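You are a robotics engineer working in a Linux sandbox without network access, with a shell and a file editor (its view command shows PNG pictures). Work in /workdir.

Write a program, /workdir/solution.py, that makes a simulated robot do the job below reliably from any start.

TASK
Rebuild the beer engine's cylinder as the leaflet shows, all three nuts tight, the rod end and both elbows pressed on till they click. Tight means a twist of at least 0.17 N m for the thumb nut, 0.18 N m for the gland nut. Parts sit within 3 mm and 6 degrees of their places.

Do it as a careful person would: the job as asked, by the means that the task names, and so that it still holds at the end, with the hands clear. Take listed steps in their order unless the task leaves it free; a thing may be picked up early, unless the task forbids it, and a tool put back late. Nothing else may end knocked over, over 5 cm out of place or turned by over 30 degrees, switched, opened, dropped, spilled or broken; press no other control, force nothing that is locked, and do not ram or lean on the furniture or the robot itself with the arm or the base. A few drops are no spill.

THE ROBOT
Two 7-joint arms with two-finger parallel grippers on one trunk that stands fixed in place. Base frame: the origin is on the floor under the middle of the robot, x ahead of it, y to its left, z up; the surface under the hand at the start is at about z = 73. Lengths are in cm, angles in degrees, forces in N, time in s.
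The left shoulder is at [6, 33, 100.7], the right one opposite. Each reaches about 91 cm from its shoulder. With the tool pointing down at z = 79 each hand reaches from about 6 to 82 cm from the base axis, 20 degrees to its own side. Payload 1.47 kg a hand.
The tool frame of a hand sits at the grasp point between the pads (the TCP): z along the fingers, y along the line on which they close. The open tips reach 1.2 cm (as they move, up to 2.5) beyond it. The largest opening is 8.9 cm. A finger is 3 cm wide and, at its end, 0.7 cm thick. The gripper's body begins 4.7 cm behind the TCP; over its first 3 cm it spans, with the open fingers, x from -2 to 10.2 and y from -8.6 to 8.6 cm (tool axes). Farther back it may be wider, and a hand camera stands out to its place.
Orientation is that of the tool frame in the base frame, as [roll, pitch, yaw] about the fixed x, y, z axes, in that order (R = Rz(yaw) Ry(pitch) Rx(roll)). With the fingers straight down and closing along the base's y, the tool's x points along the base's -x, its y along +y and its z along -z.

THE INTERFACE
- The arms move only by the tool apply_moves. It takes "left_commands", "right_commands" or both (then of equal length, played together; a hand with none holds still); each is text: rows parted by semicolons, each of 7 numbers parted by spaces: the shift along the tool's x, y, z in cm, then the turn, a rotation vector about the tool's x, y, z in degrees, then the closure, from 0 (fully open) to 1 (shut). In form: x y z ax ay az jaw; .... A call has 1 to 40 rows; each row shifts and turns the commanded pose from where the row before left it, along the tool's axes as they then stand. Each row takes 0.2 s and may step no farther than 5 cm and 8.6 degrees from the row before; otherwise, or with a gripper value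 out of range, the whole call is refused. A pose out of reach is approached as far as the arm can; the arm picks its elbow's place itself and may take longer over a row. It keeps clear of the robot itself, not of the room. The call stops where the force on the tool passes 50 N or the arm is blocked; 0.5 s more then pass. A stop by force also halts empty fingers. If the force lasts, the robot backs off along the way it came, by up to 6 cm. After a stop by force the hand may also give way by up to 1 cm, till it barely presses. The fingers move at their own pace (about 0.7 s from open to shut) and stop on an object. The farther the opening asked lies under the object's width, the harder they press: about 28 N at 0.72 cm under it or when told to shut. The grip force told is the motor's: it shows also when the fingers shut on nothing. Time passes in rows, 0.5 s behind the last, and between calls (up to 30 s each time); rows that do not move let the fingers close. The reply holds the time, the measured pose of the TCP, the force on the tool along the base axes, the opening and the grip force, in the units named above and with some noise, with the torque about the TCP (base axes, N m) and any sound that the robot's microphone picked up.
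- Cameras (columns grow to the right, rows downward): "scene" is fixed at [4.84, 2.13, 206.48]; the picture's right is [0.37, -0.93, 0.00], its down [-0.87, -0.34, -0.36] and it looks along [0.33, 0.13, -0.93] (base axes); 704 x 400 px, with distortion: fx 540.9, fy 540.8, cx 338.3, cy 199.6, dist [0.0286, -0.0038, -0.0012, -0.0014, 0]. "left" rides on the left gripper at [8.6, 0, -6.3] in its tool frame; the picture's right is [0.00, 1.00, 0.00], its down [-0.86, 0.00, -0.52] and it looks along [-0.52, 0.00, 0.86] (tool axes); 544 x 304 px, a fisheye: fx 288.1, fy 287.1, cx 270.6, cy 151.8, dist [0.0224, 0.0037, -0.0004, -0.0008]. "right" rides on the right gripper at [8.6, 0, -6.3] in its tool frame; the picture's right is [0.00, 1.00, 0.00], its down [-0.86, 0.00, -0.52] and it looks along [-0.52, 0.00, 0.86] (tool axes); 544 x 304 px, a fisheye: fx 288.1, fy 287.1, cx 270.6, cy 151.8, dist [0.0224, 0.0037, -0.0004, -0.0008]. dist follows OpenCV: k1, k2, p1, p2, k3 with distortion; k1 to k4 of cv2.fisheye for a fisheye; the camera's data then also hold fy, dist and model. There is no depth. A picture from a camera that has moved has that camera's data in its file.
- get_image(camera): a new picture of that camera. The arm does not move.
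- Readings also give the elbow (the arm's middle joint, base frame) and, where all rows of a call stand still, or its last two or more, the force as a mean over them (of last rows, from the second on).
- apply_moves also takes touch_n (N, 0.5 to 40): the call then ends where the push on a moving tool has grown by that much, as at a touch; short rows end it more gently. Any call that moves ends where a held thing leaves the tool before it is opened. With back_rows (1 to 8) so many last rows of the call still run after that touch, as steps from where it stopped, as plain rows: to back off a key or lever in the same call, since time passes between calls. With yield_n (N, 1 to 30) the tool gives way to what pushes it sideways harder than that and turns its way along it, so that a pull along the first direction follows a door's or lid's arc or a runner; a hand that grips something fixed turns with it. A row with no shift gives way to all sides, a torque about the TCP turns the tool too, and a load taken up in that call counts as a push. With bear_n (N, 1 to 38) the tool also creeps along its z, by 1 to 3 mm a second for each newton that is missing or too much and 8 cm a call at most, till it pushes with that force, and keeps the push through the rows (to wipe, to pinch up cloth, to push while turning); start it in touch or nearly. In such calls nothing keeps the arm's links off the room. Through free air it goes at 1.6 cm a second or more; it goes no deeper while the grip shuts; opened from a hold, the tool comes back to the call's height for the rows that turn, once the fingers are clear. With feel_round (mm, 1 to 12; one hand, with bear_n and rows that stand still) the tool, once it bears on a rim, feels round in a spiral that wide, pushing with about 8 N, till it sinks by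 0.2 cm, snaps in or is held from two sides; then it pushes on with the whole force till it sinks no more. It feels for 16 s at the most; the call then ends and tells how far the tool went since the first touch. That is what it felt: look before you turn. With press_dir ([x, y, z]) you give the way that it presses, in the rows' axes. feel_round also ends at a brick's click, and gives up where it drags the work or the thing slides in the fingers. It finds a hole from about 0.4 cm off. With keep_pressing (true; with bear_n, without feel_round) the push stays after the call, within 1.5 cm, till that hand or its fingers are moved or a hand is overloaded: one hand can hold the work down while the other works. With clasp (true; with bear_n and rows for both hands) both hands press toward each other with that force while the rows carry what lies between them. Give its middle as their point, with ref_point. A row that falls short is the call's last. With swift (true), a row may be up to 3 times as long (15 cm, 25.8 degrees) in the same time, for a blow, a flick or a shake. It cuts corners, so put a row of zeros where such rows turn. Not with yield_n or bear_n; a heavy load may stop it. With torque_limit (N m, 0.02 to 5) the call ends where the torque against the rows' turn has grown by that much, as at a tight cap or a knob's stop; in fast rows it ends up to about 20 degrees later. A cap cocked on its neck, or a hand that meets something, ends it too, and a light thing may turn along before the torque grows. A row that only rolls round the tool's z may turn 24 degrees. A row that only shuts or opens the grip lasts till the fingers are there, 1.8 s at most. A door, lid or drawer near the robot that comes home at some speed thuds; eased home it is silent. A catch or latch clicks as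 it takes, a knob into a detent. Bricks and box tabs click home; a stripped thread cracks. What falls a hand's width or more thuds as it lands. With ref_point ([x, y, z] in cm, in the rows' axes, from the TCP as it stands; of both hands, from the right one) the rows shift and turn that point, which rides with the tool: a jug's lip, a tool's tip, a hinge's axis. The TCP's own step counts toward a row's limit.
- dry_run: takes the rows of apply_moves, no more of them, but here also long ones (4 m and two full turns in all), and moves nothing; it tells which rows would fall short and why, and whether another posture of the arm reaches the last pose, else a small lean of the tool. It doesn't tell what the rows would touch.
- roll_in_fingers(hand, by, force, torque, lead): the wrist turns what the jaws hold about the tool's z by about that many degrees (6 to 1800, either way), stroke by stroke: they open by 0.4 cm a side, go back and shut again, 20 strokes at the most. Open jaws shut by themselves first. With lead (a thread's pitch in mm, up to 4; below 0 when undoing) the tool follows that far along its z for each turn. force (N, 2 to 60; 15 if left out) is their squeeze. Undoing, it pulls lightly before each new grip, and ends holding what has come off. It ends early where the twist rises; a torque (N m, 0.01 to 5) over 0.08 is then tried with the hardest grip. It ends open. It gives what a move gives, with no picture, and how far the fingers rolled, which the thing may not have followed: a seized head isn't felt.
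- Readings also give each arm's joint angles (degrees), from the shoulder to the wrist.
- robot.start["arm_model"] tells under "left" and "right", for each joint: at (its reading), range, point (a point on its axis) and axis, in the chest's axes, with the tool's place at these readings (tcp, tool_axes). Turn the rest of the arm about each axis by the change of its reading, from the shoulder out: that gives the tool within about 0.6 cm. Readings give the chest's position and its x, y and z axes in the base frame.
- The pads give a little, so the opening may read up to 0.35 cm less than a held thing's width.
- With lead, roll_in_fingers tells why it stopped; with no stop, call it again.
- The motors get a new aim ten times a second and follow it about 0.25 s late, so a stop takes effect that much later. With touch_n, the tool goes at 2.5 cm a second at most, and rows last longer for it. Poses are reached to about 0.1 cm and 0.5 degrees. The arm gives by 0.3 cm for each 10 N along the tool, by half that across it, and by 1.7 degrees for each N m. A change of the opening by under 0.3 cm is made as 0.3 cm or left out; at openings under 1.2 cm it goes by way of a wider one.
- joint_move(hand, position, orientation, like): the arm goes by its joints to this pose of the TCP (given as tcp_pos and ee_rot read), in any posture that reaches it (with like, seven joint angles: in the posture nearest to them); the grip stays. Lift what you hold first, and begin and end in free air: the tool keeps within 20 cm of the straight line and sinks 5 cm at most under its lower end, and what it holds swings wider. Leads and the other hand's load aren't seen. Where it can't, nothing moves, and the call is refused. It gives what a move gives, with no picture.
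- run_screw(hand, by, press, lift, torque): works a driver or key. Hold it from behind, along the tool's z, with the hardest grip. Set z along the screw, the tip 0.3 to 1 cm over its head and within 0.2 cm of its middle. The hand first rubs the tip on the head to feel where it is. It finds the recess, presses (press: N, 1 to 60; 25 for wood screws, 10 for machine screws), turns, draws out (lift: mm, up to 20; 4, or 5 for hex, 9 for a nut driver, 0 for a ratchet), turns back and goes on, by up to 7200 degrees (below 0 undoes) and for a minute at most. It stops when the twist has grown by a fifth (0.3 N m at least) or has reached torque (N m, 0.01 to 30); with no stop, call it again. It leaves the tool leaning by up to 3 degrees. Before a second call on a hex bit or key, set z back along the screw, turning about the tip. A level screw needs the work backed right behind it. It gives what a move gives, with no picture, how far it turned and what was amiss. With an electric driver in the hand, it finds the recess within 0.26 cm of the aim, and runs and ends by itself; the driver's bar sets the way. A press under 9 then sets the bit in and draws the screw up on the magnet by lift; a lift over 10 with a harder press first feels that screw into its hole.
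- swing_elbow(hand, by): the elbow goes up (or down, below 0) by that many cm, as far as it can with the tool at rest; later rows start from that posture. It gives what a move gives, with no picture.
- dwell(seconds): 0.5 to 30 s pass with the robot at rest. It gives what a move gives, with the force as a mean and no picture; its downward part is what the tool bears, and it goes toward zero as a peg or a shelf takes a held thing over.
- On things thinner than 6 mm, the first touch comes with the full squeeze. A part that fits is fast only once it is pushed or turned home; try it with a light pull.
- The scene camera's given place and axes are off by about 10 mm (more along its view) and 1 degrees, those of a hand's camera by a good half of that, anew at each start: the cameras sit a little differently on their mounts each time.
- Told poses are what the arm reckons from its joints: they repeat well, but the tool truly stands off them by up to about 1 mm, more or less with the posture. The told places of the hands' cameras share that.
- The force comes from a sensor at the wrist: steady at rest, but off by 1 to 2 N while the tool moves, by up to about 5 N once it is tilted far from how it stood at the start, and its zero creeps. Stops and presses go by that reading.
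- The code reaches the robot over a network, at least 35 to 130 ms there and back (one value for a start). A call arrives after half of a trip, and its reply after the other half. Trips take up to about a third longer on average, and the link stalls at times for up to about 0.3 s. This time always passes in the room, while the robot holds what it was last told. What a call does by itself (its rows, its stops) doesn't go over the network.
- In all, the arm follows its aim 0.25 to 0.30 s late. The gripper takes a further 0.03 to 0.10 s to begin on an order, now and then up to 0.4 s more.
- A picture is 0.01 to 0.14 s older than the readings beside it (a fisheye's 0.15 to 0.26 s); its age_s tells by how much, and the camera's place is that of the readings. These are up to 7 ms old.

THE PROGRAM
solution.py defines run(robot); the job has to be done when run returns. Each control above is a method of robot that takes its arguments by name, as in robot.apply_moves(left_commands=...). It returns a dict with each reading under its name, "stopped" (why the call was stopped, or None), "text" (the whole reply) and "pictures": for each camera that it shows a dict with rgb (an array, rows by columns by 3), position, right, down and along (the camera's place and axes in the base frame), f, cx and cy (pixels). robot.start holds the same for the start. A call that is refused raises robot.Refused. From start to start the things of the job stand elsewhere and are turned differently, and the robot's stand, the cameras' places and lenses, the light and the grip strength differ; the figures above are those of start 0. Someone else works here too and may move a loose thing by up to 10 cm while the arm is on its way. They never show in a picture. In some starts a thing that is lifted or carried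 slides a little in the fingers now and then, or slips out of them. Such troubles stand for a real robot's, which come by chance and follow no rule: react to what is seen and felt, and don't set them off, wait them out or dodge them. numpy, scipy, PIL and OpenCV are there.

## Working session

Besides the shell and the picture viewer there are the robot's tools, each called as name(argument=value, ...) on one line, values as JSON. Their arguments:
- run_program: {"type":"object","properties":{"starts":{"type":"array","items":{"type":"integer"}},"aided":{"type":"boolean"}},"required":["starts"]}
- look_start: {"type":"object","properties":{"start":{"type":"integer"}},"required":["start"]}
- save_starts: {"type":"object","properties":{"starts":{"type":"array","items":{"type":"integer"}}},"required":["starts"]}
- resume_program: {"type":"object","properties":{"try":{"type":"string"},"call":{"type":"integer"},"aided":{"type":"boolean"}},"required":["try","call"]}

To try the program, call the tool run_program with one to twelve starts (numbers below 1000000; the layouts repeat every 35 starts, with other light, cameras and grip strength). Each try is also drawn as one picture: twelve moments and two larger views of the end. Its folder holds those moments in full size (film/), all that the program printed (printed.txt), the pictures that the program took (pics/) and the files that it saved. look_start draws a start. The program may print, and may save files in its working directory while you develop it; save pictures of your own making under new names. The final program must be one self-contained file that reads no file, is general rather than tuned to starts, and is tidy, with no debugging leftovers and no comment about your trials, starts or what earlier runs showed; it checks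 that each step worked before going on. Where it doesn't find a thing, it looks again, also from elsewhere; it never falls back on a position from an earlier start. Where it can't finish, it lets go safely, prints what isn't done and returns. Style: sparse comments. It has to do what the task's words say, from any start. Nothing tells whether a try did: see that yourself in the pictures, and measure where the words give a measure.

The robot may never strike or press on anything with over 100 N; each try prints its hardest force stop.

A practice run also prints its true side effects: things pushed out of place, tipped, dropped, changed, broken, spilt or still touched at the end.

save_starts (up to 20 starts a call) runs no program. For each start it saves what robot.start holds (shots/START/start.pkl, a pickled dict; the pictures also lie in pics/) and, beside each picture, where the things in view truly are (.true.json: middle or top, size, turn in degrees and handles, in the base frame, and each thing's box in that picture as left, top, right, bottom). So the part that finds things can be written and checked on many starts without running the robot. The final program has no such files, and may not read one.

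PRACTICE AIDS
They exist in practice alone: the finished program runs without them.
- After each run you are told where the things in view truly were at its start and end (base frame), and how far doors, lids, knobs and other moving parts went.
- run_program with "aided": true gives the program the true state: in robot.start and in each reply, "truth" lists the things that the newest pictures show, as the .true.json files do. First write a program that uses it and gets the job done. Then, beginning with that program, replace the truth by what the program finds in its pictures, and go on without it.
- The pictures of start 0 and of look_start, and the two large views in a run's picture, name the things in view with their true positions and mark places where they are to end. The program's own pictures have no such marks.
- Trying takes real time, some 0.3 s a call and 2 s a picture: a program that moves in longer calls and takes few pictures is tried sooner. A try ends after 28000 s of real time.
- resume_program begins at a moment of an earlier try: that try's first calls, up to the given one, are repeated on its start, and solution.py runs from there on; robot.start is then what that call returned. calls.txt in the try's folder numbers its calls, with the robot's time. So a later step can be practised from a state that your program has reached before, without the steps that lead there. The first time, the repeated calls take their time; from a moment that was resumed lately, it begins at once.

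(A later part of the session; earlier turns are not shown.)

```bash
cd /workdir; cat src/e_hand.py; cat /tmp/off.txt
```

```text
class Hand:
    """One arm with its gripper and camera."""

    def __init__(self, cell, name, model, chest):
        self.cell, self.name = cell, name
        self.side = 1 if name == "left" else -1
        self.chain = Chain(model, chest)
        self.asked = WIDEST
        self.mount, self.glare = np.zeros(6), 0.0
        self.base = None
        self.held, self.way, self.grip, self.clasp = None, None, None, 0.0
        self.idle_force, self.idle_moment = np.zeros(3), np.zeros(3)
        self.missed = []
        self.aim = self.pose

    def reading(self, what):
        return np.array(self.cell.reply[f"{self.name}_{what}"], float)

    @property
    def pose(self):
        return frame(self.reading("tcp_pos"),
                     Rotation.from_euler("xyz", self.reading("ee_rot"), degrees=True).as_matrix())

    @property
    def opening(self):
        return float(self.reading("opening"))

    @property
    def force(self):
        return self.reading("mean force" if f"{self.name}_mean force" in self.cell.reply else "wrist_force")

    @property
    def push(self):
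        return self.force - self.idle_force

    def moment(self, point):
        """The torque of the push about a point."""
        return self.reading("moment") - self.idle_moment + np.cross((self.pose[:3, 3] - point) / 100, self.push)

    @property
    def other(self):
        return next(h for h in self.cell.hands if h is not self)

    def shoot(self):
        picture = self.cell.call("get_image", camera=self.name)["pictures"][self.name]
        return Shot(picture, self.mount, self.pose, self.opening)

    # ---- moving

    def row(self, D=np.eye(4), opening=None):
        opening = self.asked if opening is None else opening
        return [*D[:3, 3], *turn_of(D[:3, :3]), float(np.clip(1 - opening / WIDEST, 0, 1))]

    def play(self, rows, bound=False, **how):
        """Plays rows and keeps an estimate of the commanded pose; a tool that is bound or pushed stands off it."""
        for i in range(0, len(rows), 40):
            text = "; ".join(" ".join(f"{v:.4f}" for v in row) for row in rows[i:i + 40])
            reply = self.cell.call("apply_moves", **{f"{self.name}_commands": text}, **how)
            for row in rows[i:i + 40]:
                self.aim = self.aim @ frame(row[:3], turn(row[3:6]))
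            ended = reply["stopped"] or "out of reach" in reply["text"]
            miss, push = inv(self.aim) @ self.pose, self.push @ self.aim[:3, :3]
            miss[:3, 3] -= GIVE * (push - np.clip(push, -2, 2)) * (not ended)
            if bound and not ended:
                miss[:3, 3] = 0
            share = 1 if ended or "bear_n" in how or norm(miss[:3, 3]) > 0.25 else 0.35
            self.aim = self.aim @ frame(share * miss[:3, 3], turn(share * turn_of(miss[:3, :3])))
            if ended:
                break
        return reply

    def rows(self, poses, start, opening=None):
        """Rows through the poses. The robot rounds shifts to 0.01 cm, so the rest is carried along."""
        rows = []
        for T in poses:
            D = inv(start) @ T
            D[:3, 3] = D[:3, 3].round(2)
            rows.append(self.row(D, opening))
            start = start @ D
        return rows

    def follow(self, poses, still=0, **how):
        return self.play(self.rows(poses, self.aim) + [self.row()] * still, **how)

    def go(self, goal, step=2.0, still=1, **how):
        reply = self.follow(glide(self.aim, goal, step=step), still, **how)
        if self.came_free(reply):
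            reply = self.follow(glide(self.aim, goal, step=step), still, **how)
        return reply

    def came_free(self, reply):
        """Whether a move ended only because the empty fingers left something that they had touched."""
        return self.held is None and "left the tool" in (reply["stopped"] or "")

    def slide(self, by, step=0.5, still=0, **how):
        """Shifts the commanded pose along a straight line given in the base frame."""
        return self.go(frame(by) @ self.aim, step, still, **how)

    def jaws(self, opening):
        self.asked = float(np.clip(opening, 0, WIDEST))
        return self.play([self.row()])

    def off(self, goal):
        D = inv(self.pose) @ goal
        return norm(D[:3, 3]), norm(turn_of(D[:3, :3]))

    def settle(self, goal, within=0.06):
        for _ in range(3):
            self.go(goal)
            shifted, turned = self.off(goal)
            if shifted < within and turned < 0.6:
                break

    def tare(self):
        self.play([self.row()] * 3)
        self.idle_force, self.idle_moment = self.force, self.reading("moment")

    def relax(self):
        """Takes back the strain of a push."""
        for _ in range(8):
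            if norm(self.push) < 3:
                break
            by = self.push * (0.012, 0.012, 0.022)
            if by[2] > 0:
                by[2] = np.clip(0.8 * (self.pose[2, 3] - self.aim[2, 3]), by[2], 3 * by[2])
            self.slide(by, 1.0, still=2, bound=True)

    def back_off(self, by=HOVER):
        """Draws the empty fingers back; where they catch, they open wider."""
        goal = self.aim @ shift(z=-by)
        for _ in range(3):
            if not self.go(goal, 0.5, still=2, touch_n=6)["stopped"]:
                break
            self.relax()
            self.jaws(self.asked + 0.6)

    def holds(self):
        return self.opening > self.clasp - 0.3 and self.reading("grasp_force") > 1

    def check_hold(self):
        if self.held and not self.holds():
            raise Trouble(f"the {self.held.name} has left the fingers")

    # ---- planning

    def clearance(self, poses, opening, balls, postures=None, load=None, fingers=True):
        """For each pose, how far hand, arm and load (balls in the tool's axes) keep from the balls and the floor."""
        poses = np.array(poses).reshape(-1, 4, 4)
        corners = hand_corners(opening)
        room = ((poses[:, 2, :3] @ corners[:, :3].T + poses[:, 2, 3:]) - corners[:, 3]).min(1) - self.cell.floor
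        for i, T in enumerate(poses):
            P = carry(inv(T), balls[:, :3])
            near = (np.hypot(P[:, 0], P[:, 1]) < 14 + balls[:, 3]) & (abs(P[:, 2] + 13) < 19 + balls[:, 3])
            if near.any():
                d = body_depth(P[near], opening)
                if fingers:
                    d = np.minimum(d, finger_depth(P[near], opening))
                room[i] = min(room[i], (d - balls[near, 3]).min())
            if load is not None:
                near = ((P > load[:, :3].min(0) - 3) & (P < load[:, :3].max(0) + 3)).all(1)
                if near.any():
                    d = cdist(P[near], load[:, :3]) - balls[near, 3:] - load[:, 3]
                    room[i] = min(room[i], d.min() - 0.15)
        tall = balls[(balls[:, 2] > BENCH + 8) & ((np.arange(len(balls)) % 2 == 0) | (balls[:, 3] > 1))]
        if postures is not None:
            _, points, axes = self.chain.forward(postures)
            for a, b, radius in self.links(poses, points, axes):
                room = np.min([room, np.minimum(a[:, 2], b[:, 2]) - radius - BENCH, self.cell.from_wall(a) - radius], axis=0)
                if len(tall):
                    d = rod_depth(tall[None, :, :3], a[:, None], b[:, None], radius) - tall[:, 3]
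                    room = np.minimum(room, d.min(1))
        return np.minimum(room, 3.0)

    @staticmethod
    def links(poses, points, axes):
        wrist, elbow = points[:, 5], points[:, 3]
        return [(carry_all(poses, (0, 0, -24.7)), wrist, 4.8),
                (wrist - 3 * axes[:, 5], wrist + 3 * axes[:, 5], 5.5),
                (wrist, wrist + 0.3 * (elbow - wrist), 7.0),
                (wrist + 0.3 * (elbow - wrist), elbow, 8.5)]

    def column(self):
        """Balls round this arm's shoulder and what carries it."""
        return np.array([(*(self.chain.shoulder + z * UP), 11.0) for z in (4, -3, -10, -17, -24)])

    def bulk(self):
        """Balls round this hand and arm, for the other hand to keep clear of."""
        T, points, axes = self.chain.forward(self.reading("joint angles")[None])
        balls = [(*carry(T[0], p), 7.5) for p in ((0, 0, -3), (5, 0, -8), (0, 0, -12), (0, 0, -20))]
        for a, b, radius in self.links(T, points, axes) + [(points[:, 0], points[:, 3], 9.0)]:
            balls += [(*(a[0] + t * (b[0] - a[0])), radius) for t in (0, 0.33, 0.67, 1)]
        return np.vstack([balls, self.column()])

    def obstacles(self, skip=()):
        return np.vstack([self.cell.balls(list(skip) + [self.held]), self.other.bulk()])

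    def load(self):
        if self.held is None:
            return None
        balls = self.held.balls(self.grip)
        return balls[::1 + len(balls) // 250]

    def passable(self, poses, balls, margin):
        q, short = self.chain.solve(poses)
        roll = np.unwrap(q[:, 6], period=360)
        now = self.reading("joint angles")[6] if poses[0] is self.aim else roll[0]
        roll += 360 * round((now - roll[0]) / 360)
        roll += (now - roll[0]) * np.linspace(1, 0, len(roll))
        if (abs(roll) > max(168, abs(now) + 1)).any() or (short[1:] > max(0.25, short[0])).any():
            return False
        if (abs(np.diff(q[:, 4])) > 45).any():
            return False
        dense = [T for A, B in zip(poses, poses[1:]) for T in glide(A, B, step=2.1)]
        tips = np.array([T[2, 3] + T[2, 2] * tip_reach(self.opening) - 1.6 * abs(T[2, 0]) for T in dense])
        load = self.load()
        if load is not None:
            tips = np.minimum(tips, [carry(T, load[:, :3])[:, 2].min() for T in dense])
        if (tips - self.cell.floor < min(margin, tips[0] - self.cell.floor, tips[-1] - self.cell.floor) - 0.1).any():
            return False
        if self.clearance(poses[1:], self.opening, balls[:0], q[1:]).min() < margin:
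            return False
        for part in (slice(2, None, 4), slice(None)):
            if len(dense[part]) and self.clearance(dense[part], self.opening, balls, load=load).min() < margin:
                return False
        tall = balls[balls[:, 2] > BENCH + 8]
        return self.clearance(poses[1:], self.opening, tall, q[1:]).min() >= margin

    def routes(self, goal):
        """Chains of way points to the goal, the plainest first."""
        start = self.aim
        low = min(start[2, 3], goal[2, 3])
        headroom = self.cell.headroom() if self.held is None and apart(start, goal) > 8 else 0

        def raised(T, z, pull=0.0):
            p = T[:3, 3].copy()
            p[2] = max(p[2], z)
            p[:2] += pull * unit(self.chain.shoulder[:2] - p[:2])
            return frame(p, T[:3, :3])

        if self.held and goal[2, 3] > start[2, 3] + 6:
            for lift, gap, aside in product((0, 3), (8, 11, 15), (0, 50, -50)):
                beside = frame(goal[:3, 3] + gap * turn((0, 0, aside)) @ unit((start - goal)[:3, 3] * (1, 1, 0)), goal[:3, :3])
                if gap < apart(start, goal):
                    yield [above(start, lift), above(beside, start[2, 3] + lift - goal[2, 3]), beside]
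        if low > headroom:
            yield []
        levels = np.r_[low + 1.5, low + 3, BENCH + np.array([9, 14, 20, 26, 32, 38, 44, 50])]
        heights = np.sort(levels[levels > max(low, headroom)])
        for z in heights:
            yield [raised(start, z), raised(goal, z)]
        for pull in (8, 16, -8):
            for z in heights[:-1]:
                yield [raised(start, z), raised(goal, z, pull), raised(goal, z)]
                yield [raised(start, z), raised(start, z, pull), raised(goal, z, pull), raised(goal, z)]
                yield [raised(start, z - 6), raised(start, z, pull), raised(goal, z, pull), raised(goal, z - 6)]

    def detours(self, goal, balls, margin):
        """Chains of way points from random trees that climb out of tight places at both ends."""
        chance, trees = self.cell.chance, ([[self.aim]], [[goal]])

        def highest(tree):
            return max(tree, key=lambda branch: min(branch[-1][2, 3], BENCH + 36) - len(branch) + chance.normal(0, 4))

        for n in range(700):
            branch = highest(trees[n % 2])
            p, (lean, yaw) = branch[-1][:3, 3], lean_and_yaw(branch[-1])
            stride = chance.uniform(0.2, 1)
            T = tool_pose(p + stride * chance.normal((0, 0, 7), 5), yaw + stride * chance.normal(0, 20),
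                          (1 - 0.2 * stride) * lean + stride * chance.normal(0, (14, 14, 0)))
            if self.passable(branch[-1:] + glide(branch[-1], T), balls, margin):
                trees[n % 2].append(branch + [T])
                ways = (branch + [T] + highest(trees[1 - n % 2])[::-1])[1:-1]
                yield ways[::-1] if n % 2 else ways

    def plan(self, goal, skip=(), margin=1.6):
        balls = self.obstacles(skip)
        ends = [self.pose, goal]
        tight = self.clearance(ends, self.opening, balls, self.chain.solve(ends)[0], self.load())
        margin = min(margin, tight.min() - 0.08)
        for ways in chain(self.routes(goal), self.detours(goal, balls, margin)):
            stops = [self.aim] + ways + [goal]
            widest = int(np.argmax([apart(A, B) for A, B in zip(stops, stops[1:])]))
            for laps in (0, 1, -1):
                path = [T for i, (A, B) in enumerate(zip(stops, stops[1:]))
                        if not np.allclose(A, B) or i == widest for T in glide(A, B, laps * (i == widest))]
                if self.passable([self.aim] + path, balls, margin):
                    return path
        return None

    def travel(self, goal, skip=()):
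        """Goes to the goal along a way that keeps clear of everything known."""
        for _ in range(3):
            path = self.plan(goal, skip)
            if path is None:
                break
            reply = self.follow(path, still=2)
            shifted, turned = self.off(goal)
            self.check_hold()
            if reply["stopped"] and not self.came_free(reply):
                raise Trouble(f"the {self.name} hand was stopped on its way: {reply['stopped']}")
            self.idle_force = self.reading("wrist_force")
            if shifted < 0.6 and turned < 2:
                return self.straighten(goal)
        self.missed.append(goal)
        raise Trouble(f"the {self.name} hand finds no way to {goal[:3, 3].round()}")

    def straighten(self, goal):
        """Brings the elbow back up where the posture has drifted, if the empty hand has room to sway."""
        now = self.reading("joint angles")
        if self.held or abs(now[2]) < 20:
            return
        like = self.chain.solve([self.pose])[0][0]
        postures = np.linspace(now, like, 9)
        poses = self.chain.forward(postures)[0]
        room = min(self.clearance(poses, self.opening, self.obstacles(), postures).min(), poses[:, 2, 3].min() - 3.2 - self.cell.floor)
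        if room > 1 and abs(like[6]) < 168 and abs(like[6] - now[6]) < 120:
            with suppress(self.cell.robot.Refused):
                self.cell.call("joint_move", hand=self.name, position=self.reading("tcp_pos").tolist(),
                               orientation=self.reading("ee_rot").tolist(), like=like.tolist())
                self.aim = self.pose
                self.go(goal, still=2)

    def park(self):
        p = np.r_[self.chain.shoulder[:2] + (24, 10 * self.side), BENCH + 37]
        if norm(self.pose[:3, 3] - p) > 3:
            self.travel(tool_pose(p, 110 * self.side))
        if self.held is None and self.opening < 1:
            self.jaws(3)

    def viewpoints(self, target, ranges, yaws, pitches, aim=0.0):
        """Poses that show the target, aim degrees from the picture's middle toward the fingers; with their room."""
        ray = turn((0, -31.1 - aim, 0)) @ UP
        keys = [(d, yaw, pitch) for d in ranges for yaw in yaws for pitch in pitches]
        poses = []
        for d, yaw, pitch in keys:
            R = (tool_pose((0, 0, 0), yaw) @ spin(y=pitch))[:3, :3]
            poses.append(frame(target - R @ (CAMERA + d * ray), R))
        q, short = self.chain.solve(poses)
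        ease = self.chain.ease(q, short)
        good = np.flatnonzero(ease > 0.3)
        if not len(good):
            return []
        room = self.clearance([poses[i] for i in good], self.opening, self.obstacles(), q[good], self.load())
        return [(keys[i], poses[i], min(ease[i], 1)) for i, r in zip(good, room) if r > 1.8
                and poses[i][2, 3] - 3.2 > self.cell.floor + 1]
0 1s |bar r0|inl l0|bar l0|pis l0|pis l0|bar r50(2.2)|top l15|thu l0|thu l0|rod l0|gla l0|inl r62> r-38(1.7)|out l55> l0|rod l56
1 1s |bar l0|inl l0|bar l0|pis l0|pis l0|bar l50(1.9)|top l30|thu l0|thu r30|rod l0|gla l0|inl l-48> r-34(1.7)|out r55> l0|rod l85
```

```bash
cd /workdir; sleep 120; cat /tmp/off.txt; cat dev/m2.py; sed -n 1,200p dev/logger.py | head -150
```

```text
0 1s |bar r0|inl l0|bar l0|pis l0|pis l0|bar r50(2.2)|top l15|thu l0|thu l0|rod l0|gla l0|inl r62> r-38(1.7)|out l55> l0|rod l56
1 1s |bar l0|inl l0|bar l0|pis l0|pis l0|bar l50(1.9)|top l30|thu l0|thu r30|rod l0|gla l0|inl l-48> r-34(1.7)|out r55> l0|rod l85
2 1s |bar r0|inl r0|bar r0|pis r0|pis r10|bar r50(2.1)|top r0|thu r0|thu r0|rod r0|gla r0|inl r90> r-48> r-34(1.7)|out r55> r0|rod r72
3 outlet elbow:r90(5.4) 6s |bar l0|inl l40(2.3)|bar l0|pis r0|pis r0|bar r50(2.1)|top r0|thu r0|thu l0|rod l0|gla r0|inl r55> l-34(1.8)|out l62> l0|rod r96> r52
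4 1s |bar l0|inl r0|bar l0|pis l10|pis l0|bar r50(2.2)|top r0|thu r0|thu r0|rod l0|gla l10|inl r55> r-38(1.8)|out r90>[24s] l62>[8s] l0|rod r85
5 1s |bar r0|inl l0|bar l10|pis l20|pis r10|bar r50(2.1)|top r15|thu l10|thu r0|rod l10|gla l10|inl l55> l-34(1.7)|out l55> l0|rod r52


def run(robot):
    cell = Job(robot)
    cell.done = 0
    if STATE:
        load_state(cell, STATE)
    for name, step in cell.steps()[cell.done:STOP]:
        note("#", step.__name__)
        if not cell.do(name, step):
            print("NOT DONE", step.__name__)
            break
        cell.done += 1
        save_state(cell, "%02d" % cell.done)
    else:
        print("all done")
    cell.withdraw()


class Logged:
    def __init__(self, robot):
        self._r, self.start, self.Refused, self.log = robot, robot.start, robot.Refused, [("start", {}, robot.start)]

    def __getattr__(self, name):
        def call(**k):
            try:
                r = getattr(self._r, name)(**k)
            except self.Refused as e:
                self.log.append((name, k, str(e)))
                raise
            if r.get("time", 0) - self.start["time"] > 2500:
                raise SystemError("dev time cap")
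            keep = dict(r)
            if name != "get_image":
                keep.pop("pictures", None)
            self.log.append((name, k, keep))
            if r.get("truth"):
                DEV["last"] = r["truth"]
            odd = [l for l in r["text"].split("\n") if not l.startswith(("left_", "right_", "time", "chest", "left joints", "right joints", "stops so far")) and l.strip()]
            if name != "get_image" and odd:
                note("  ~", " | ".join(odd).replace("the force on the tool changed by as much as was asked; the commanded pose now lies on the row's line, as far along as the tool got", "TOUCH").replace("the torque grew by the amount asked; the commanded pose is now the measured one", "TORQUE").replace(" (left hand)", "").replace(" (right hand)", "").replace("apply_moves ", "")[:300])
            return r
        return call


DEV = {"truth": {}, "fits": [], "notes": [], "base": 0}
VERBOSE = True


def note(*a):
    import io
    f = io.StringIO()
    print(f"[{DEV['base'] + len(DEV['robot'].log) - 1}]", *a, file=f)
    open("notes.txt", "a").write(f.getvalue())


def _wrap(cls, name, after):
    old = getattr(cls, name)

    def new(self, *a, **k):
        r = old(self, *a, **k)
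        after(self, r, *a, **k)
        return r
    setattr(cls, name, new)


_Fit_init = Fit.__init__


def _fit_init(self, sights, *a, **k):
    _Fit_init(self, sights, *a, **k)
    import sys
    f = sys._getframe(1)
    names = []
    while f and len(names) < 6:
        names.append(f.f_code.co_name)
        f = f.f_back
    if not {"sighting", "calibrate", "spot_bottom_end", "survey", "tumbled_fit", "rod_tip"} & set(names) and not (names[0] == "fitted" and np.any(a[0])):
        tag = [n for n in names if n not in ("free_fit", "judged_fit", "fitted", "tried", "level_fit", "new", "<genexpr>", "<listcomp>")][0]
        for s in sights:
            if len(s.P):
                DEV["fits"].append((DEV["base"] + len(DEV["robot"].log) - 1, tag, getattr(s.shot, "call", 0),
                                    s.shot.lens(carry(s.relative(self.x), s.P)).astype(np.float32), self.share))
        note("  fit", tag, self.x.round(2), "n", self.count, "share %.2f" % self.share)


Fit.__init__ = _fit_init
_wrap(Hand, "shoot", lambda self, r: setattr(r, "call", DEV["base"] + len(DEV["robot"].log) - 1))


def save_state(cell, tag):
    import pickle
    n = DEV["base"] + len(DEV["robot"].log) - 1
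    keep = {k: v for k, v in cell.__dict__.items() if k not in ("robot", "reply")}
    robot, reply = cell.robot, cell.reply
    cell.robot = cell.reply = None
    state = {"n": n, "model": robot.start["arm_model"], "hands": [{k: v for k, v in h.__dict__.items() if k not in ("cell", "chain", "held", "way")} for h in cell.hands],
             "things": [{k: v for k, v in t.__dict__.items() if k not in ("solids", "skin", "core", "middle", "seat", "faint")} for t in cell.things],
             "workers": [h.name for h in cell.workers], "floor": cell.floor, "top": np.packbits(cell.top), "origin": cell.plan.origin,
             "extra": {k: v for k, v in keep.items() if k in ("done", "clicks")}}
    cell.robot, cell.reply = robot, reply
    pickle.dump(state, open(f"state_{tag}.pkl", "wb"))
    note("== state", tag)


def load_state(cell, blob):
    import pickle, base64, zlib
    state = pickle.loads(zlib.decompress(base64.b64decode(blob)))
    DEV["base"] = state["n"]
    for h, d in zip(cell.hands, state["hands"]):
        h.__dict__.update(d)
        if "aim" not in d: h.aim = h.pose
    for t, d in zip(cell.things, state["things"]):
        t.__dict__.update(d)
    cell.workers = [h for h in cell.hands if h.name in state["workers"]]
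    cell.floor = state["floor"]
    cell.plan = Plan(state["origin"], (-36, 34), (-42, 58), 0.2)
    cell.top = np.unpackbits(state["top"])[:cell.plan.P[..., 0].size].reshape(cell.plan.P.shape[:2])
    cell.__dict__.update(state["extra"])


_run = run


def run(robot):
    import pickle, time, traceback
    np.set_printoptions(precision=2, suppress=True, linewidth=170)
    r = DEV["robot"] = Logged(robot)
    if STATE:
        import base64, zlib
        r.start = dict(r.start, arm_model=pickle.loads(zlib.decompress(base64.b64decode(STATE)))["model"])
        r.log[0] = ("start", {}, r.start)
    DEV["last"] = r.start.get("truth") or []
    DEV["rng"] = np.random.default_rng(int(r.start["pictures"]["scene"]["rgb"].sum()) if "scene" in r.start.get("pictures", {}) else 0)
    t = time.time(); c = time.process_time()
    try:
        _run(r)
    except Exception:
        note(traceback.format_exc()); print(traceback.format_exc().splitlines()[-1])
    finally:
        cuts = [i for i, x in enumerate(r.log) if x[0] == "get_image"][50::50]
        for j, (a, b) in enumerate(zip([0] + cuts, cuts + [None])):
            pickle.dump(r.log[a:b], open("log%02d.pkl" % j, "wb"))
        pickle.dump((DEV["base"], DEV["fits"]), open("fits.pkl", "wb"))
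        print("real %.0f cpu %.0f" % (time.time() - t, time.process_time() - c))


def true(name):
    return [(t["centre"], t["foot_top_z"], t["yaw"], t["tilt"], t["size"]) for t in DEV.get("last", []) if t["name"].endswith(name)]


def rel(cell, name, near=None):
    B = inv(cell.base.pose)
    if not true(name): return "unseen"
    t = min(true(name), key=lambda t: norm(np.array(t[0]) - near))
    p = carry(B, t[0])
    return "(%.1f,%.1f,%.1f-%.1f y%.0f t%.0f)" % (p[0], p[1], t[1][0] - 73, t[1][1] - 73, wrap(t[2] - heading(cell.base.pose[:3, 0])), t[3])


def _hold_error(hand):
    if hand.held is None or not true(hand.held.name): return ""
    c = carry(hand.pose @ hand.grip, hand.held.middle)
    t = min(true(hand.held.name), key=lambda t: norm(np.array(t[0]) - c))
    return f"err {(np.array(t[0]) - c).round(2)} tilt {t[3]:.0f}/{between((hand.pose @ hand.grip)[:3, 2], UP):.0f}"


_wrap(Handler, "next_move", lambda self, m, part, seat: note("no move") if not m else note("move", part.name, m.hand.name, "p%.0f w%.1f s%.1f" % (m.grip.pitch, m.grip.width, m.score), "" if m.seat is seat else f"via {m.end[:3, 3].round(1)}"))
```

run_program(starts=[6,9,14,22,26,31,70,4,8,10,15,21], aided=true)

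```text
start 6: the program ran to its end; ended at 1033 s after 536 calls; force stops 0; side effects: none; picture: runs/032_start6/film.png
truly, at the start (base frame, cm): inlet valve middle [47.3, 42.8, 74.4], turned -122.0 degrees; barrel seal middle [57.7, -3.4, 73.3], turned 21.0 degrees; barrel seal middle [47.5, 34.1, 73.3], turned 35.0 degrees; cylinder barrel middle [70.3, 23.1, 78.9], turned 165.0 degrees; piston middle [66.3, 34.3, 83.5], turned -59.0 degrees; piston flap middle [78.5, 32.7, 73.4], turned -165.0 degrees; top end middle [75.1, -0.3, 75.2], turned -170.0 degrees; rod seal middle [79.7, 21.5, 73.5], turned 61.0 degrees; thumb nut middle [50.4, -3.8, 73.9], turned 68.0 degrees; thumb nut middle [52.9, 16.7, 73.9], turned 118.0 degrees; gland nut middle [51.2, 24.6, 74.0], turned -52.0 degrees; rod end middle [59.2, -14.2, 73.9], turned -92.0 degrees; inlet elbow middle [77.9, 20.2, 73.7], turned -37.0 degrees; outlet elbow middle [74.1, 13.5, 73.7], turned 160.0 degrees
truly, at the end (base frame, cm): barrel seal middle [65.8, 11.9, 76.5], turned -39.0 degrees; barrel seal middle [65.0, 12.5, 87.6], turned 24.0 degrees; cylinder barrel middle [65.9, 11.9, 82.1], turned 76.0 degrees; piston middle [66.0, 11.9, 86.7], turned -66.0 degrees; piston flap middle [65.9, 12.0, 79.4], turned -28.0 degrees; top end middle [75.1, -0.3, 75.2], turned -170.0 degrees; rod seal middle [79.7, 21.5, 73.5], turned 61.0 degrees; thumb nut middle [50.4, -3.8, 73.9], turned 68.0 degrees; thumb nut middle [52.9, 16.7, 73.9], turned 118.0 degrees; gland nut middle [51.2, 24.6, 74.0], turned -52.0 degrees; rod end middle [59.2, -14.2, 73.9], turned -92.0 degrees; inlet elbow middle [77.9, 20.2, 73.7], turned -38.0 degrees; outlet elbow middle [49.8, -14.1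, 73.7], turned 120.0 degrees
flap: the piston flap has left the fingers
flap: the piston flap does not go in
upper_seal: the barrel seal has left the fingers
upper_seal: the barrel seal is not on its seat
upper_seal: not found: barrel seal
upper_seal: not found: barrel seal
upper_seal: not found: barrel seal
upper_seal: not found: barrel seal
NOT DONE upper_seal
real 1214 cpu 138

start 9: the program ran to its end; ended at 1179 s after 635 calls; force stops 0; side effects: none; picture: runs/032_start9/film.png
truly, at the start (base frame, cm): inlet valve middle [52.3, 32.2, 74.4], turned 177.0 degrees; barrel seal middle [68.6, 27.6, 73.3], turned 130.0 degrees; barrel seal middle [54.6, 25.3, 73.3], turned -157.0 degrees; cylinder barrel middle [77.6, 26.6, 78.9], turned -81.0 degrees; piston middle [68.2, 47.5, 83.5], turned 180.0 degrees; piston flap middle [54.1, 9.0, 73.4], turned -68.0 degrees; top end middle [58.5, -7.0, 75.2], turned -110.0 degrees; rod seal middle [76.9, 32.8, 73.5], turned 118.0 degrees; thumb nut middle [43.7, -0.9, 73.9], turned 174.0 degrees; thumb nut middle [46.7, -14.4, 73.9], turned -128.0 degrees; gland nut middle [70.9, -6.2, 74.0], turned -43.0 degrees; rod end middle [45.5, -5.3, 73.9], turned 170.0 degrees; inlet elbow middle [40.9, 38.5, 73.7], turned -176.0 degrees; outlet elbow middle [75.8, 16.7, 73.7], turned -45.0 degrees
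truly, at the end (base frame, cm): barrel seal middle [65.9, 12.0, 76.6], turned 84.0 degrees; barrel seal middle [65.7, 12.1, 77.3], turned -60.0 degrees; cylinder barrel middle [74.8, 9.8, 77.2], turned -92.0 degrees; piston middle [65.7, 12.0, 86.7], turned 150.0 degrees; piston flap middle [65.7, 12.0, 79.4], turned -68.0 degrees; top end middle [58.5, -7.0, 75.2], turned -110.0 degrees; rod seal middle [76.9, 32.8, 73.5], turned 118.0 degrees; thumb nut middle [43.7, -0.9, 73.9], turned 174.0 degrees; thumb nut middle [46.7, -14.4, 73.9], turned -128.0 degrees; gland nut middle [70.9, -6.2, 74.0], turned -43.0 degrees; rod end middle [45.5, -5.3, 73.9], turned 170.0 degrees; inlet elbow middle [40.9, 38.5, 73.7], turned -176.0 degrees; outlet elbow middle [45.8, 26.0, 73.7], turned -120.0 degrees
barrel: the barrel does not go in
flap: the piston flap has left the fingers
upper_seal: the barrel seal is not on its seat
upper_seal: not found: barrel seal
upper_seal: not found: barrel seal
upper_seal: not found: barrel seal
upper_seal: not found: barrel seal
upper_seal: not found: barrel seal
NOT DONE upper_seal
real 1431 cpu 150

start 14: the program ran to its end; ended at 1012 s after 502 calls; force stops 1, the hardest at 62 N; side effects: none; picture: runs/032_start14/film.png
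truly, at the start (base frame, cm): inlet valve middle [52.7, 40.5, 74.4], turned 179.0 degrees; barrel seal middle [58.2, 21.6, 73.3], turned 94.0 degrees; barrel seal middle [50.1, 48.8, 73.3], turned -1.0 degrees; cylinder barrel middle [72.5, 9.9, 78.9], turned -96.0 degrees; piston middle [77.4, 28.7, 83.5], turned 155.0 degrees; piston flap middle [74.0, -4.4, 73.4], turned -159.0 degrees; top end middle [68.0, -14.5, 75.2], turned -175.0 degrees; rod seal middle [68.5, 27.9, 73.5], turned 27.0 degrees; thumb nut middle [37.0, -13.4, 73.9], turned -95.0 degrees; thumb nut middle [42.0, -14.2, 73.9], turned -71.0 degrees; gland nut middle [48.8, -13.7, 74.0], turned 168.0 degrees; rod end middle [57.6, -19.5, 73.9], turned -72.0 degrees; inlet elbow middle [56.8, -7.9, 73.7], turned -110.0 degrees; outlet elbow middle [67.4, 10.2, 74.0], turned -13.0 degrees
truly, at the end (base frame, cm): inlet valve middle [60.9, 7.1, 76.3], turned 45.0 degrees; barrel seal middle [60.8, 7.0, 76.6], turned 19.0 degrees; barrel seal middle [61.1, 6.9, 78.9], turned -57.0 degrees; cylinder barrel middle [50.6, -0.7, 76.2], turned 129.0 degrees; piston middle [52.4, -0.2, 76.4], turned 131.0 degrees; piston flap middle [54.6, 1.1, 77.2], turned 113.0 degrees; top end middle [68.0, -14.5, 75.2], turned -175.0 degrees; rod seal middle [68.5, 27.9, 73.5], turned 27.0 degrees; thumb nut middle [37.0, -13.4, 73.9], turned -95.0 degrees; thumb nut middle [42.0, -14.2, 73.9], turned -71.0 degrees; gland nut middle [48.8, -13.7, 74.0], turned 168.0 degrees; rod end middle [57.6, -19.5, 73.9], turned -72.0 degrees; inlet elbow middle [56.8, -7.9, 73.7], turned -110.0 degrees; outlet elbow middle [67.4, 10.2, 74.0], turned -13.0 degrees; blue stopper middle [51.3, -63.5, 76.4], turned 90.0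 degrees
upper_seal: the barrel seal is not on its seat
upper_seal: the left hand was stopped on its way: stopped in row 9 (left hand): the force on the tool passed its limit at 62 N (the readings are from after the stop); the commanded pose is now the measured one
upper_seal: the barrel seal is not on its seat
upper_seal: not found: barrel seal
upper_seal: not found: barrel seal
upper_seal: not found: barrel seal
NOT DONE upper_seal
real 1207 cpu 125

start 22: the program ran to its end; ended at 2329 s after 1089 calls; force stops 0; side effects: none; picture: runs/032_start22/film.png
truly, at the start (base frame, cm): inlet valve middle [65.7, 20.6, 74.4], turned -34.0 degrees; barrel seal middle [35.0, 25.2, 73.3], turned 5.0 degrees; barrel seal middle [44.2, 21.5, 73.3], turned -48.0 degrees; cylinder barrel middle [48.0, 30.3, 78.9], turned -2.0 degrees; piston middle [56.6, 30.0, 83.5], turned -157.0 degrees; piston flap middle [66.2, 2.0, 73.4], turned 83.0 degrees; top end middle [57.7, -10.8, 75.2], turned -138.0 degrees; rod seal middle [61.8, 28.8, 73.5], turned -6.0 degrees; thumb nut middle [59.2, 21.8, 73.9], turned -163.0 degrees; thumb nut middle [40.1, 2.3, 73.9], turned 106.0 degrees; gland nut middle [44.4, -7.3, 74.0], turned 78.0 degrees; rod end middle [32.4, -15.7, 73.9], turned 175.0 degrees; inlet elbow middle [54.2, 24.2, 73.7], turned 98.0 degrees; outlet elbow middle [50.1, 11.6, 74.3], turned -58.0 degrees
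truly, at the end (base frame, cm): barrel seal middle [55.8, 7.1, 76.5], turned 16.0 degrees; cylinder barrel middle [55.8, 7.1, 82.1], turned -93.0 degrees; piston middle [55.8, 7.0, 86.7], turned 172.0 degrees; piston flap middle [55.9, 7.0, 79.4], turned 73.0 degrees; top end middle [54.4, 7.0, 90.3], turned -90.0 degrees; thumb nut middle [55.8, 2.0, 90.4], turned 105.0 degrees; thumb nut middle [55.8, 12.0, 90.4], turned -54.0 degrees; gland nut middle [55.9, 7.0, 92.4], turned 97.0 degrees; rod end middle [55.8, 7.0, 97.8], turned -106.0 degrees; inlet elbow middle [49.2, 7.0, 76.8], turned -90.0 degrees; outlet elbow middle [50.5, 7.0, 90.1], turned -90.0 degrees; blue stopper middle [46.3, -63.5, 76.4], turned 90.0 degrees
all done
real 3144 cpu 472

start 26: the program ran to its end; ended at 1592 s after 832 calls; force stops 0; side effects: none; picture: runs/032_start26/film.png
truly, at the start (base frame, cm): inlet valve middle [62.0, 13.6, 74.4], turned 175.0 degrees; barrel seal middle [50.3, 10.7, 73.3], turned -58.0 degrees; barrel seal middle [51.9, 22.3, 73.3], turned 15.0 degrees; cylinder barrel middle [53.6, 36.5, 78.9], turned -63.0 degrees; piston middle [68.0, 8.7, 83.5], turned 19.0 degrees; piston flap middle [66.0, 28.4, 73.4], turned 115.0 degrees; top end middle [76.2, -21.2, 75.2], turned 141.0 degrees; rod seal middle [41.4, 20.4, 73.5], turned 166.0 degrees; thumb nut middle [47.9, -32.2, 73.9], turned -27.0 degrees; thumb nut middle [49.7, -22.8, 73.9], turned 68.0 degrees; gland nut middle [52.4, 0.5, 74.0], turned 27.0 degrees; rod end middle [55.2, -21.4, 73.9], turned 18.0 degrees; inlet elbow middle [55.4, -11.4, 73.7], turned 105.0 degrees; outlet elbow middle [42.8, 20.4, 73.7], turned 148.0 degrees
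truly, at the end (base frame, cm): barrel seal middle [65.9, -2.9, 76.5], turned -88.0 degrees; cylinder barrel middle [65.9, -2.8, 82.1], turned -154.0 degrees; piston middle [65.8, -2.9, 86.7], turned 16.0 degrees; top end middle [64.4, -3.0, 90.3], turned -90.0 degrees; thumb nut middle [65.8, -8.0, 90.4], turned 30.0 degrees; thumb nut middle [65.8, 2.0, 90.4], turned 73.0 degrees; gland nut middle [65.8, -3.0, 92.4], turned 13.0 degrees; rod end middle [65.8, -3.0, 97.9], turned 135.0 degrees; inlet elbow middle [59.3, -3.0, 76.8], turned -90.0 degrees; outlet elbow middle [60.5, -3.0, 90.1], turned -91.0 degrees
all done
real 2515 cpu 118

start 31: the program ran to its end; ended at 1634 s after 881 calls; force stops 0; side effects: none; picture: runs/032_start31/film.png
truly, at the start (base frame, cm): inlet valve middle [52.8, 5.4, 75.2], turned -142.0 degrees; barrel seal middle [54.2, 19.3, 73.3], turned 89.0 degrees; barrel seal middle [46.6, 20.8, 73.3], turned 91.0 degrees; cylinder barrel middle [52.0, -8.9, 78.9], turned 24.0 degrees; piston middle [63.9, 27.1, 83.5], turned -20.0 degrees; piston flap middle [51.7, 4.8, 73.4], turned -87.0 degrees; top end middle [56.3, -27.2, 75.2], turned 83.0 degrees; rod seal middle [71.1, 11.2, 73.5], turned 105.0 degrees; thumb nut middle [60.2, 15.6, 73.9], turned 92.0 degrees; thumb nut middle [68.1, -18.7, 73.9], turned -91.0 degrees; gland nut middle [43.7, -23.8, 74.0], turned -42.0 degrees; rod end middle [45.2, -12.8, 73.9], turned 71.0 degrees; inlet elbow middle [72.7, -13.2, 73.7], turned -12.0 degrees; outlet elbow middle [41.1, -7.2, 73.7], turned 53.0 degrees
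truly, at the end (base frame, cm): barrel seal middle [65.9, -3.0, 76.5], turned 16.0 degrees; cylinder barrel middle [65.9, -3.0, 82.1], turned 54.0 degrees; piston middle [65.9, -2.9, 86.7], turned -50.0 degrees; top end middle [64.4, -3.0, 90.3], turned -90.0 degrees; thumb nut middle [65.8, -8.0, 90.4], turned 107.0 degrees; thumb nut middle [65.8, 2.0, 90.4], turned -45.0 degrees; gland nut middle [65.9, -3.0, 92.4], turned -23.0 degrees; rod end middle [65.9, -3.0, 97.8], turned 135.0 degrees; inlet elbow middle [59.3, -3.0, 76.8], turned -90.0 degrees; outlet elbow middle [60.5, -3.0, 90.1], turned -87.0 degrees
all done
real 2417 cpu 126

start 70: the program ran to its end; ended at 1415 s after 785 calls; force stops 0; side effects: none; picture: runs/032_start70/film.png
truly, at the start (base frame, cm): inlet valve middle [47.2, 40.0, 74.4], turned -147.0 degrees; barrel seal middle [41.7, 14.6, 73.3], turned 73.0 degrees; barrel seal middle [57.6, 29.6, 73.3], turned -148.0 degrees; cylinder barrel middle [51.0, 47.3, 78.9], turned 37.0 degrees; piston middle [47.3, 28.6, 83.5], turned -165.0 degrees; piston flap middle [65.4, 31.6, 73.4], turned -110.0 degrees; top end middle [64.4, -8.3, 75.2], turned -97.0 degrees; rod seal middle [41.6, 36.3, 73.5], turned -23.0 degrees; thumb nut middle [52.0, -2.4, 73.9], turned -12.0 degrees; thumb nut middle [67.3, 16.7, 73.9], turned -175.0 degrees; gland nut middle [39.5, -9.5, 74.0], turned -113.0 degrees; rod end middle [42.1, 7.8, 73.9], turned 0.0 degrees; inlet elbow middle [40.5, -18.8, 73.7], turned -121.0 degrees; outlet elbow middle [31.6, 30.3, 73.7], turned 5.0 degrees
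truly, at the end (base frame, cm): barrel seal middle [55.8, 12.0, 76.5], turned -3.0 degrees; cylinder barrel middle [55.8, 12.0, 82.1], turned -38.0 degrees; piston middle [55.8, 12.0, 86.7], turned 164.0 degrees; piston flap middle [55.8, 12.0, 79.4], turned -132.0 degrees; top end middle [54.4, 12.0, 90.3], turned -90.0 degrees; thumb nut middle [55.8, 7.0, 90.4], turned -80.0 degrees; thumb nut middle [55.8, 17.0, 90.4], turned -84.0 degrees; gland nut middle [55.9, 12.0, 92.4], turned -105.0 degrees; rod end middle [55.8, 12.2, 97.9], turned -120.0 degrees; inlet elbow middle [49.2, 12.0, 76.8], turned -90.0 degrees; outlet elbow middle [50.5, 12.0, 90.1], turned -91.0 degrees; blue stopper middle [46.3, -58.5, 76.4], turned 90.0 degrees; red stopper middle [46.3, -64.5, 76.4], turned 90.0 degrees; red decanter middle [55.3, -61.0, 79.7], turned 90.0 degrees
all done
real 2176 cpu 141

start 4: the program ran to its end; ended at 554 s after 302 calls; force stops 0; side effects: none; picture: runs/032_start4/film.png
truly, at the start (base frame, cm): inlet valve middle [48.7, -31.8, 74.4], turned 110.0 degrees; barrel seal middle [47.5, 11.2, 73.3], turned -67.0 degrees; barrel seal middle [60.0, 32.8, 73.3], turned -138.0 degrees; cylinder barrel middle [49.0, 37.6, 78.9], turned 39.0 degrees; piston middle [64.7, 16.0, 83.5], turned -22.0 degrees; piston flap middle [53.1, 20.4, 73.4], turned -9.0 degrees; top end middle [70.1, -21.7, 75.2], turned 77.0 degrees; rod seal middle [52.6, 26.3, 73.5], turned 135.0 degrees; thumb nut middle [49.0, -20.8, 73.9], turned 12.0 degrees; thumb nut middle [58.4, -18.1, 73.9], turned -140.0 degrees; gland nut middle [65.4, 7.6, 74.0], turned 80.0 degrees; rod end middle [52.3, -15.4, 73.9], turned -47.0 degrees; inlet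 elbow middle [56.0, -33.6, 73.7], turned -49.0 degrees; outlet elbow middle [54.0, 3.0, 74.3], turned -78.0 degrees
truly, at the end (base frame, cm): barrel seal middle [60.7, -3.0, 76.6], turned -19.0 degrees; barrel seal middle [60.0, 32.8, 73.3], turned -138.0 degrees; cylinder barrel middle [60.7, -3.0, 82.2], turned -36.0 degrees; piston middle [60.7, -3.0, 86.7], turned -38.0 degrees; piston flap middle [60.7, -3.0, 79.4], turned -18.0 degrees; top end middle [70.1, -21.7, 75.2], turned 77.0 degrees; rod seal middle [52.6, 26.3, 73.5], turned 135.0 degrees; thumb nut middle [49.0, -20.8, 73.9], turned 12.0 degrees; thumb nut middle [58.4, -18.1, 73.9], turned -140.0 degrees; gland nut middle [65.4, 7.6, 74.0], turned 80.0 degrees; rod end middle [52.3, -15.4, 73.9], turned -47.0 degrees; inlet elbow middle [56.0, -33.6, 73.7], turned -49.0 degrees; outlet elbow middle [54.0, 3.0, 74.3], turned -78.0 degrees
flap: the piston flap does not go in
flap: the piston flap is not on its seat
flap: the piston flap is not on its seat
flap: the piston flap is not on its seat
flap: the piston flap is not on its seat
flap: the piston flap is not on its seat
NOT DONE flap
real 746 cpu 83

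start 8: the program ran to its end; ended at 1499 s after 838 calls; force stops 0; side effects: none; picture: runs/032_start8/film.png
truly, at the start (base frame, cm): inlet valve middle [47.9, 17.5, 74.4], turned 31.0 degrees; barrel seal middle [54.1, 35.6, 73.3], turned 137.0 degrees; barrel seal middle [50.0, 24.8, 73.3], turned 38.0 degrees; cylinder barrel middle [66.6, 39.6, 78.9], turned -30.0 degrees; piston middle [45.4, 37.1, 83.5], turned -91.0 degrees; piston flap middle [42.3, 30.4, 73.4], turned -167.0 degrees; top end middle [65.6, -5.6, 75.2], turned -54.0 degrees; rod seal middle [54.3, 42.2, 73.5], turned 87.0 degrees; thumb nut middle [54.7, -15.2, 73.9], turned -69.0 degrees; thumb nut middle [36.6, 1.0, 73.9], turned -15.0 degrees; gland nut middle [43.3, -3.7, 74.0], turned -149.0 degrees; rod end middle [53.3, -0.9, 73.9], turned -52.0 degrees; inlet elbow middle [67.8, 19.5, 73.9], turned 58.0 degrees; outlet elbow middle [36.2, -8.4, 73.7], turned -86.0 degrees
truly, at the end (base frame, cm): barrel seal middle [60.9, 12.0, 76.5], turned -34.0 degrees; cylinder barrel middle [60.9, 12.1, 82.1], turned -106.0 degrees; piston middle [60.9, 12.0, 86.7], turned -106.0 degrees; piston flap middle [60.9, 12.1, 79.4], turned -167.0 degrees; top end middle [59.4, 12.1, 90.3], turned -90.0 degrees; thumb nut middle [60.8, 7.0, 90.4], turned -140.0 degrees; thumb nut middle [60.8, 17.0, 90.4], turned 103.0 degrees; gland nut middle [60.9, 12.0, 92.4], turned -143.0 degrees; rod end middle [60.9, 12.0, 97.8], turned 151.0 degrees; inlet elbow middle [54.2, 12.0, 76.8], turned -89.0 degrees; outlet elbow middle [55.5, 12.1, 90.1], turned -90.0 degrees; blue stopper middle [51.3, -58.5, 76.4], turned 90.0 degrees; red stopper middle [51.3, -64.5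, 76.4], turned 90.0 degrees
flap: the piston flap is not on its seat
all done
real 2158 cpu 141

start 10: the program ran to its end; ended at 1427 s after 640 calls; force stops 0; side effects: none; picture: runs/032_start10/film.png
truly, at the start (base frame, cm): inlet valve middle [52.0, 17.0, 74.4], turned 132.0 degrees; barrel seal middle [36.2, 34.8, 73.3], turned -23.0 degrees; barrel seal middle [47.4, 25.7, 73.3], turned -82.0 degrees; cylinder barrel middle [56.3, 29.2, 78.9], turned -68.0 degrees; piston middle [59.7, 19.0, 83.5], turned 103.0 degrees; piston flap middle [56.1, 7.4, 73.4], turned -14.0 degrees; top end middle [56.5, -18.5, 75.2], turned -172.0 degrees; rod seal middle [69.6, -2.0, 73.5], turned 39.0 degrees; thumb nut middle [42.4, -7.8, 73.9], turned 64.0 degrees; thumb nut middle [68.3, -12.8, 73.9], turned -138.0 degrees; gland nut middle [33.3, -23.5, 74.0], turned -118.0 degrees; rod end middle [44.2, -14.9, 73.9], turned 161.0 degrees; inlet elbow middle [42.6, -22.8, 73.7], turned 126.0 degrees; outlet elbow middle [58.6, 7.6, 73.9], turned 56.0 degrees
truly, at the end (base frame, cm): barrel seal middle [54.9, -2.7, 87.8], turned -91.0 degrees; barrel seal middle [55.8, -3.0, 76.5], turned -155.0 degrees; cylinder barrel middle [55.8, -3.0, 82.1], turned -97.0 degrees; piston middle [55.9, -3.0, 86.7], turned 88.0 degrees; piston flap middle [55.9, -3.0, 79.4], turned 2.0 degrees; top end middle [56.5, -18.5, 75.2], turned -172.0 degrees; rod seal middle [69.6, -2.0, 73.5], turned 39.0 degrees; thumb nut middle [42.4, -7.8, 73.9], turned 64.0 degrees; thumb nut middle [68.3, -12.8, 73.9], turned -138.0 degrees; gland nut middle [33.3, -23.5, 74.0], turned -118.0 degrees; rod end middle [44.2, -14.9, 73.9], turned 161.0 degrees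; inlet elbow middle [42.6, -22.8, 73.7], turned 126.0 degrees; outlet elbow middle [39.8, 15.0, 73.7], turned 60.0 degrees
barrel: the barrel has left the fingers
flap: the piston flap does not go in
flap: the piston flap has left the fingers
flap: no grip for the piston flap
upper_seal: the barrel seal is not on its seat
upper_seal: not found: barrel seal
upper_seal: not found: barrel seal
upper_seal: not found: barrel seal
upper_seal: not found: barrel seal
upper_seal: not found: barrel seal
NOT DONE upper_seal
real 1671 cpu 295

start 15: the program ran to its end; ended at 601 s after 226 calls; force stops 0; side effects: none; picture: runs/032_start15/film.png
truly, at the start (base frame, cm): inlet valve middle [60.3, 0.2, 74.4], turned 89.0 degrees; barrel seal middle [59.0, 29.1, 73.3], turned 139.0 degrees; barrel seal middle [42.4, 29.0, 73.3], turned -151.0 degrees; cylinder barrel middle [59.8, 38.1, 78.9], turned 86.0 degrees; piston middle [47.8, 39.9, 83.5], turned -175.0 degrees; piston flap middle [70.4, 4.5, 73.4], turned 114.0 degrees; top end middle [68.6, -10.5, 75.2], turned -13.0 degrees; rod seal middle [73.8, 14.9, 73.5], turned 18.0 degrees; thumb nut middle [44.0, -4.4, 73.9], turned 35.0 degrees; thumb nut middle [39.7, -9.9, 73.9], turned -18.0 degrees; gland nut middle [53.4, -1.5, 74.0], turned -79.0 degrees; rod end middle [48.7, 10.5, 73.9], turned -130.0 degrees; inlet elbow middle [41.5, 32.6, 74.0], turned 77.0 degrees; outlet elbow middle [35.3, 18.5, 73.7], turned -178.0 degrees
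truly, at the end (base frame, cm): inlet valve middle [60.8, 12.0, 76.3], turned 89.0 degrees; barrel seal middle [60.9, 12.0, 76.6], turned 49.0 degrees; barrel seal middle [42.4, 28.9, 73.3], turned -151.0 degrees; cylinder barrel middle [68.2, 44.1, 75.7], turned 126.0 degrees; piston middle [47.8, 39.9, 83.5], turned -175.0 degrees; piston flap middle [70.4, 4.5, 73.4], turned 114.0 degrees; top end middle [68.6, -10.5, 75.2], turned -13.0 degrees; rod seal middle [73.8, 14.9, 73.5], turned 18.0 degrees; thumb nut middle [44.0, -4.4, 73.9], turned 35.0 degrees; thumb nut middle [39.7, -9.9, 73.9], turned -18.0 degrees; gland nut middle [53.4, -1.5, 74.0], turned -79.0 degrees; rod end middle [48.7, 10.5, 73.9], turned -130.0 degrees; inlet elbow middle [50.9, -14.1, 73.7], turned -1.0 degrees; outlet elbow middle [35.3, 18.5, 73.7], turned -178.0 degrees; blue stopper middle [51.3, -58.5, 76.4], turned 90.0 degrees; red stopper middle [51.3, -64.5, 76.4], turned 90.0 degrees
barrel: the barrel has left the fingers
barrel: no grip for the barrel
barrel: no grip for the barrel
barrel: no grip for the barrel
barrel: no grip for the barrel
barrel: no grip for the barrel
NOT DONE barrel
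real 981 cpu 229

start 21: the program ran to its end; ended at 2501 s after 1122 calls; force stops 0; side effects: none; picture: runs/032_start21/film.png
truly, at the start (base frame, cm): inlet valve middle [63.9, 35.4, 74.4], turned -53.0 degrees; barrel seal middle [40.5, 31.9, 73.3], turned -33.0 degrees; barrel seal middle [51.2, 33.4, 73.3], turned -163.0 degrees; cylinder barrel middle [51.0, 16.7, 78.9], turned 83.0 degrees; piston middle [58.6, 21.4, 83.5], turned -125.0 degrees; piston flap middle [70.2, 15.0, 73.4], turned -124.0 degrees; top end middle [71.0, -20.2, 75.2], turned -147.0 degrees; rod seal middle [37.5, 14.0, 73.5], turned -30.0 degrees; thumb nut middle [72.0, -9.2, 73.9], turned -138.0 degrees; thumb nut middle [45.3, -26.6, 73.9], turned 5.0 degrees; gland nut middle [44.1, -18.6, 74.0], turned 59.0 degrees; rod end middle [48.0, 0.0, 73.9], turned 147.0 degrees; inlet elbow middle [55.2, -1.4, 74.3], turned -9.0 degrees; outlet elbow middle [45.1, -6.1, 73.7], turned 172.0 degrees
truly, at the end (base frame, cm): barrel seal middle [60.9, 2.0, 76.5], turned 107.0 degrees; cylinder barrel middle [60.8, 2.0, 82.1], turned 39.0 degrees; piston middle [60.8, 2.0, 86.7], turned -141.0 degrees; top end middle [59.4, 2.0, 90.3], turned -90.0 degrees; thumb nut middle [60.8, 7.0, 90.4], turned 52.0 degrees; thumb nut middle [60.8, -3.0, 90.4], turned 53.0 degrees; gland nut middle [60.9, 2.0, 92.4], turned 32.0 degrees; rod end middle [48.0, 0.0, 73.9], turned 147.0 degrees; inlet elbow middle [55.2, -1.9, 74.3], turned 9.0 degrees; outlet elbow middle [45.1, -6.1, 73.7], turned 172.0 degrees; cylinder leaflet middle [86.2, 10.8, 86.3], turned -88.0 degrees
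gland_nut: the gland nut has left the fingers
SystemError: dev time cap
real 3147 cpu 473
```

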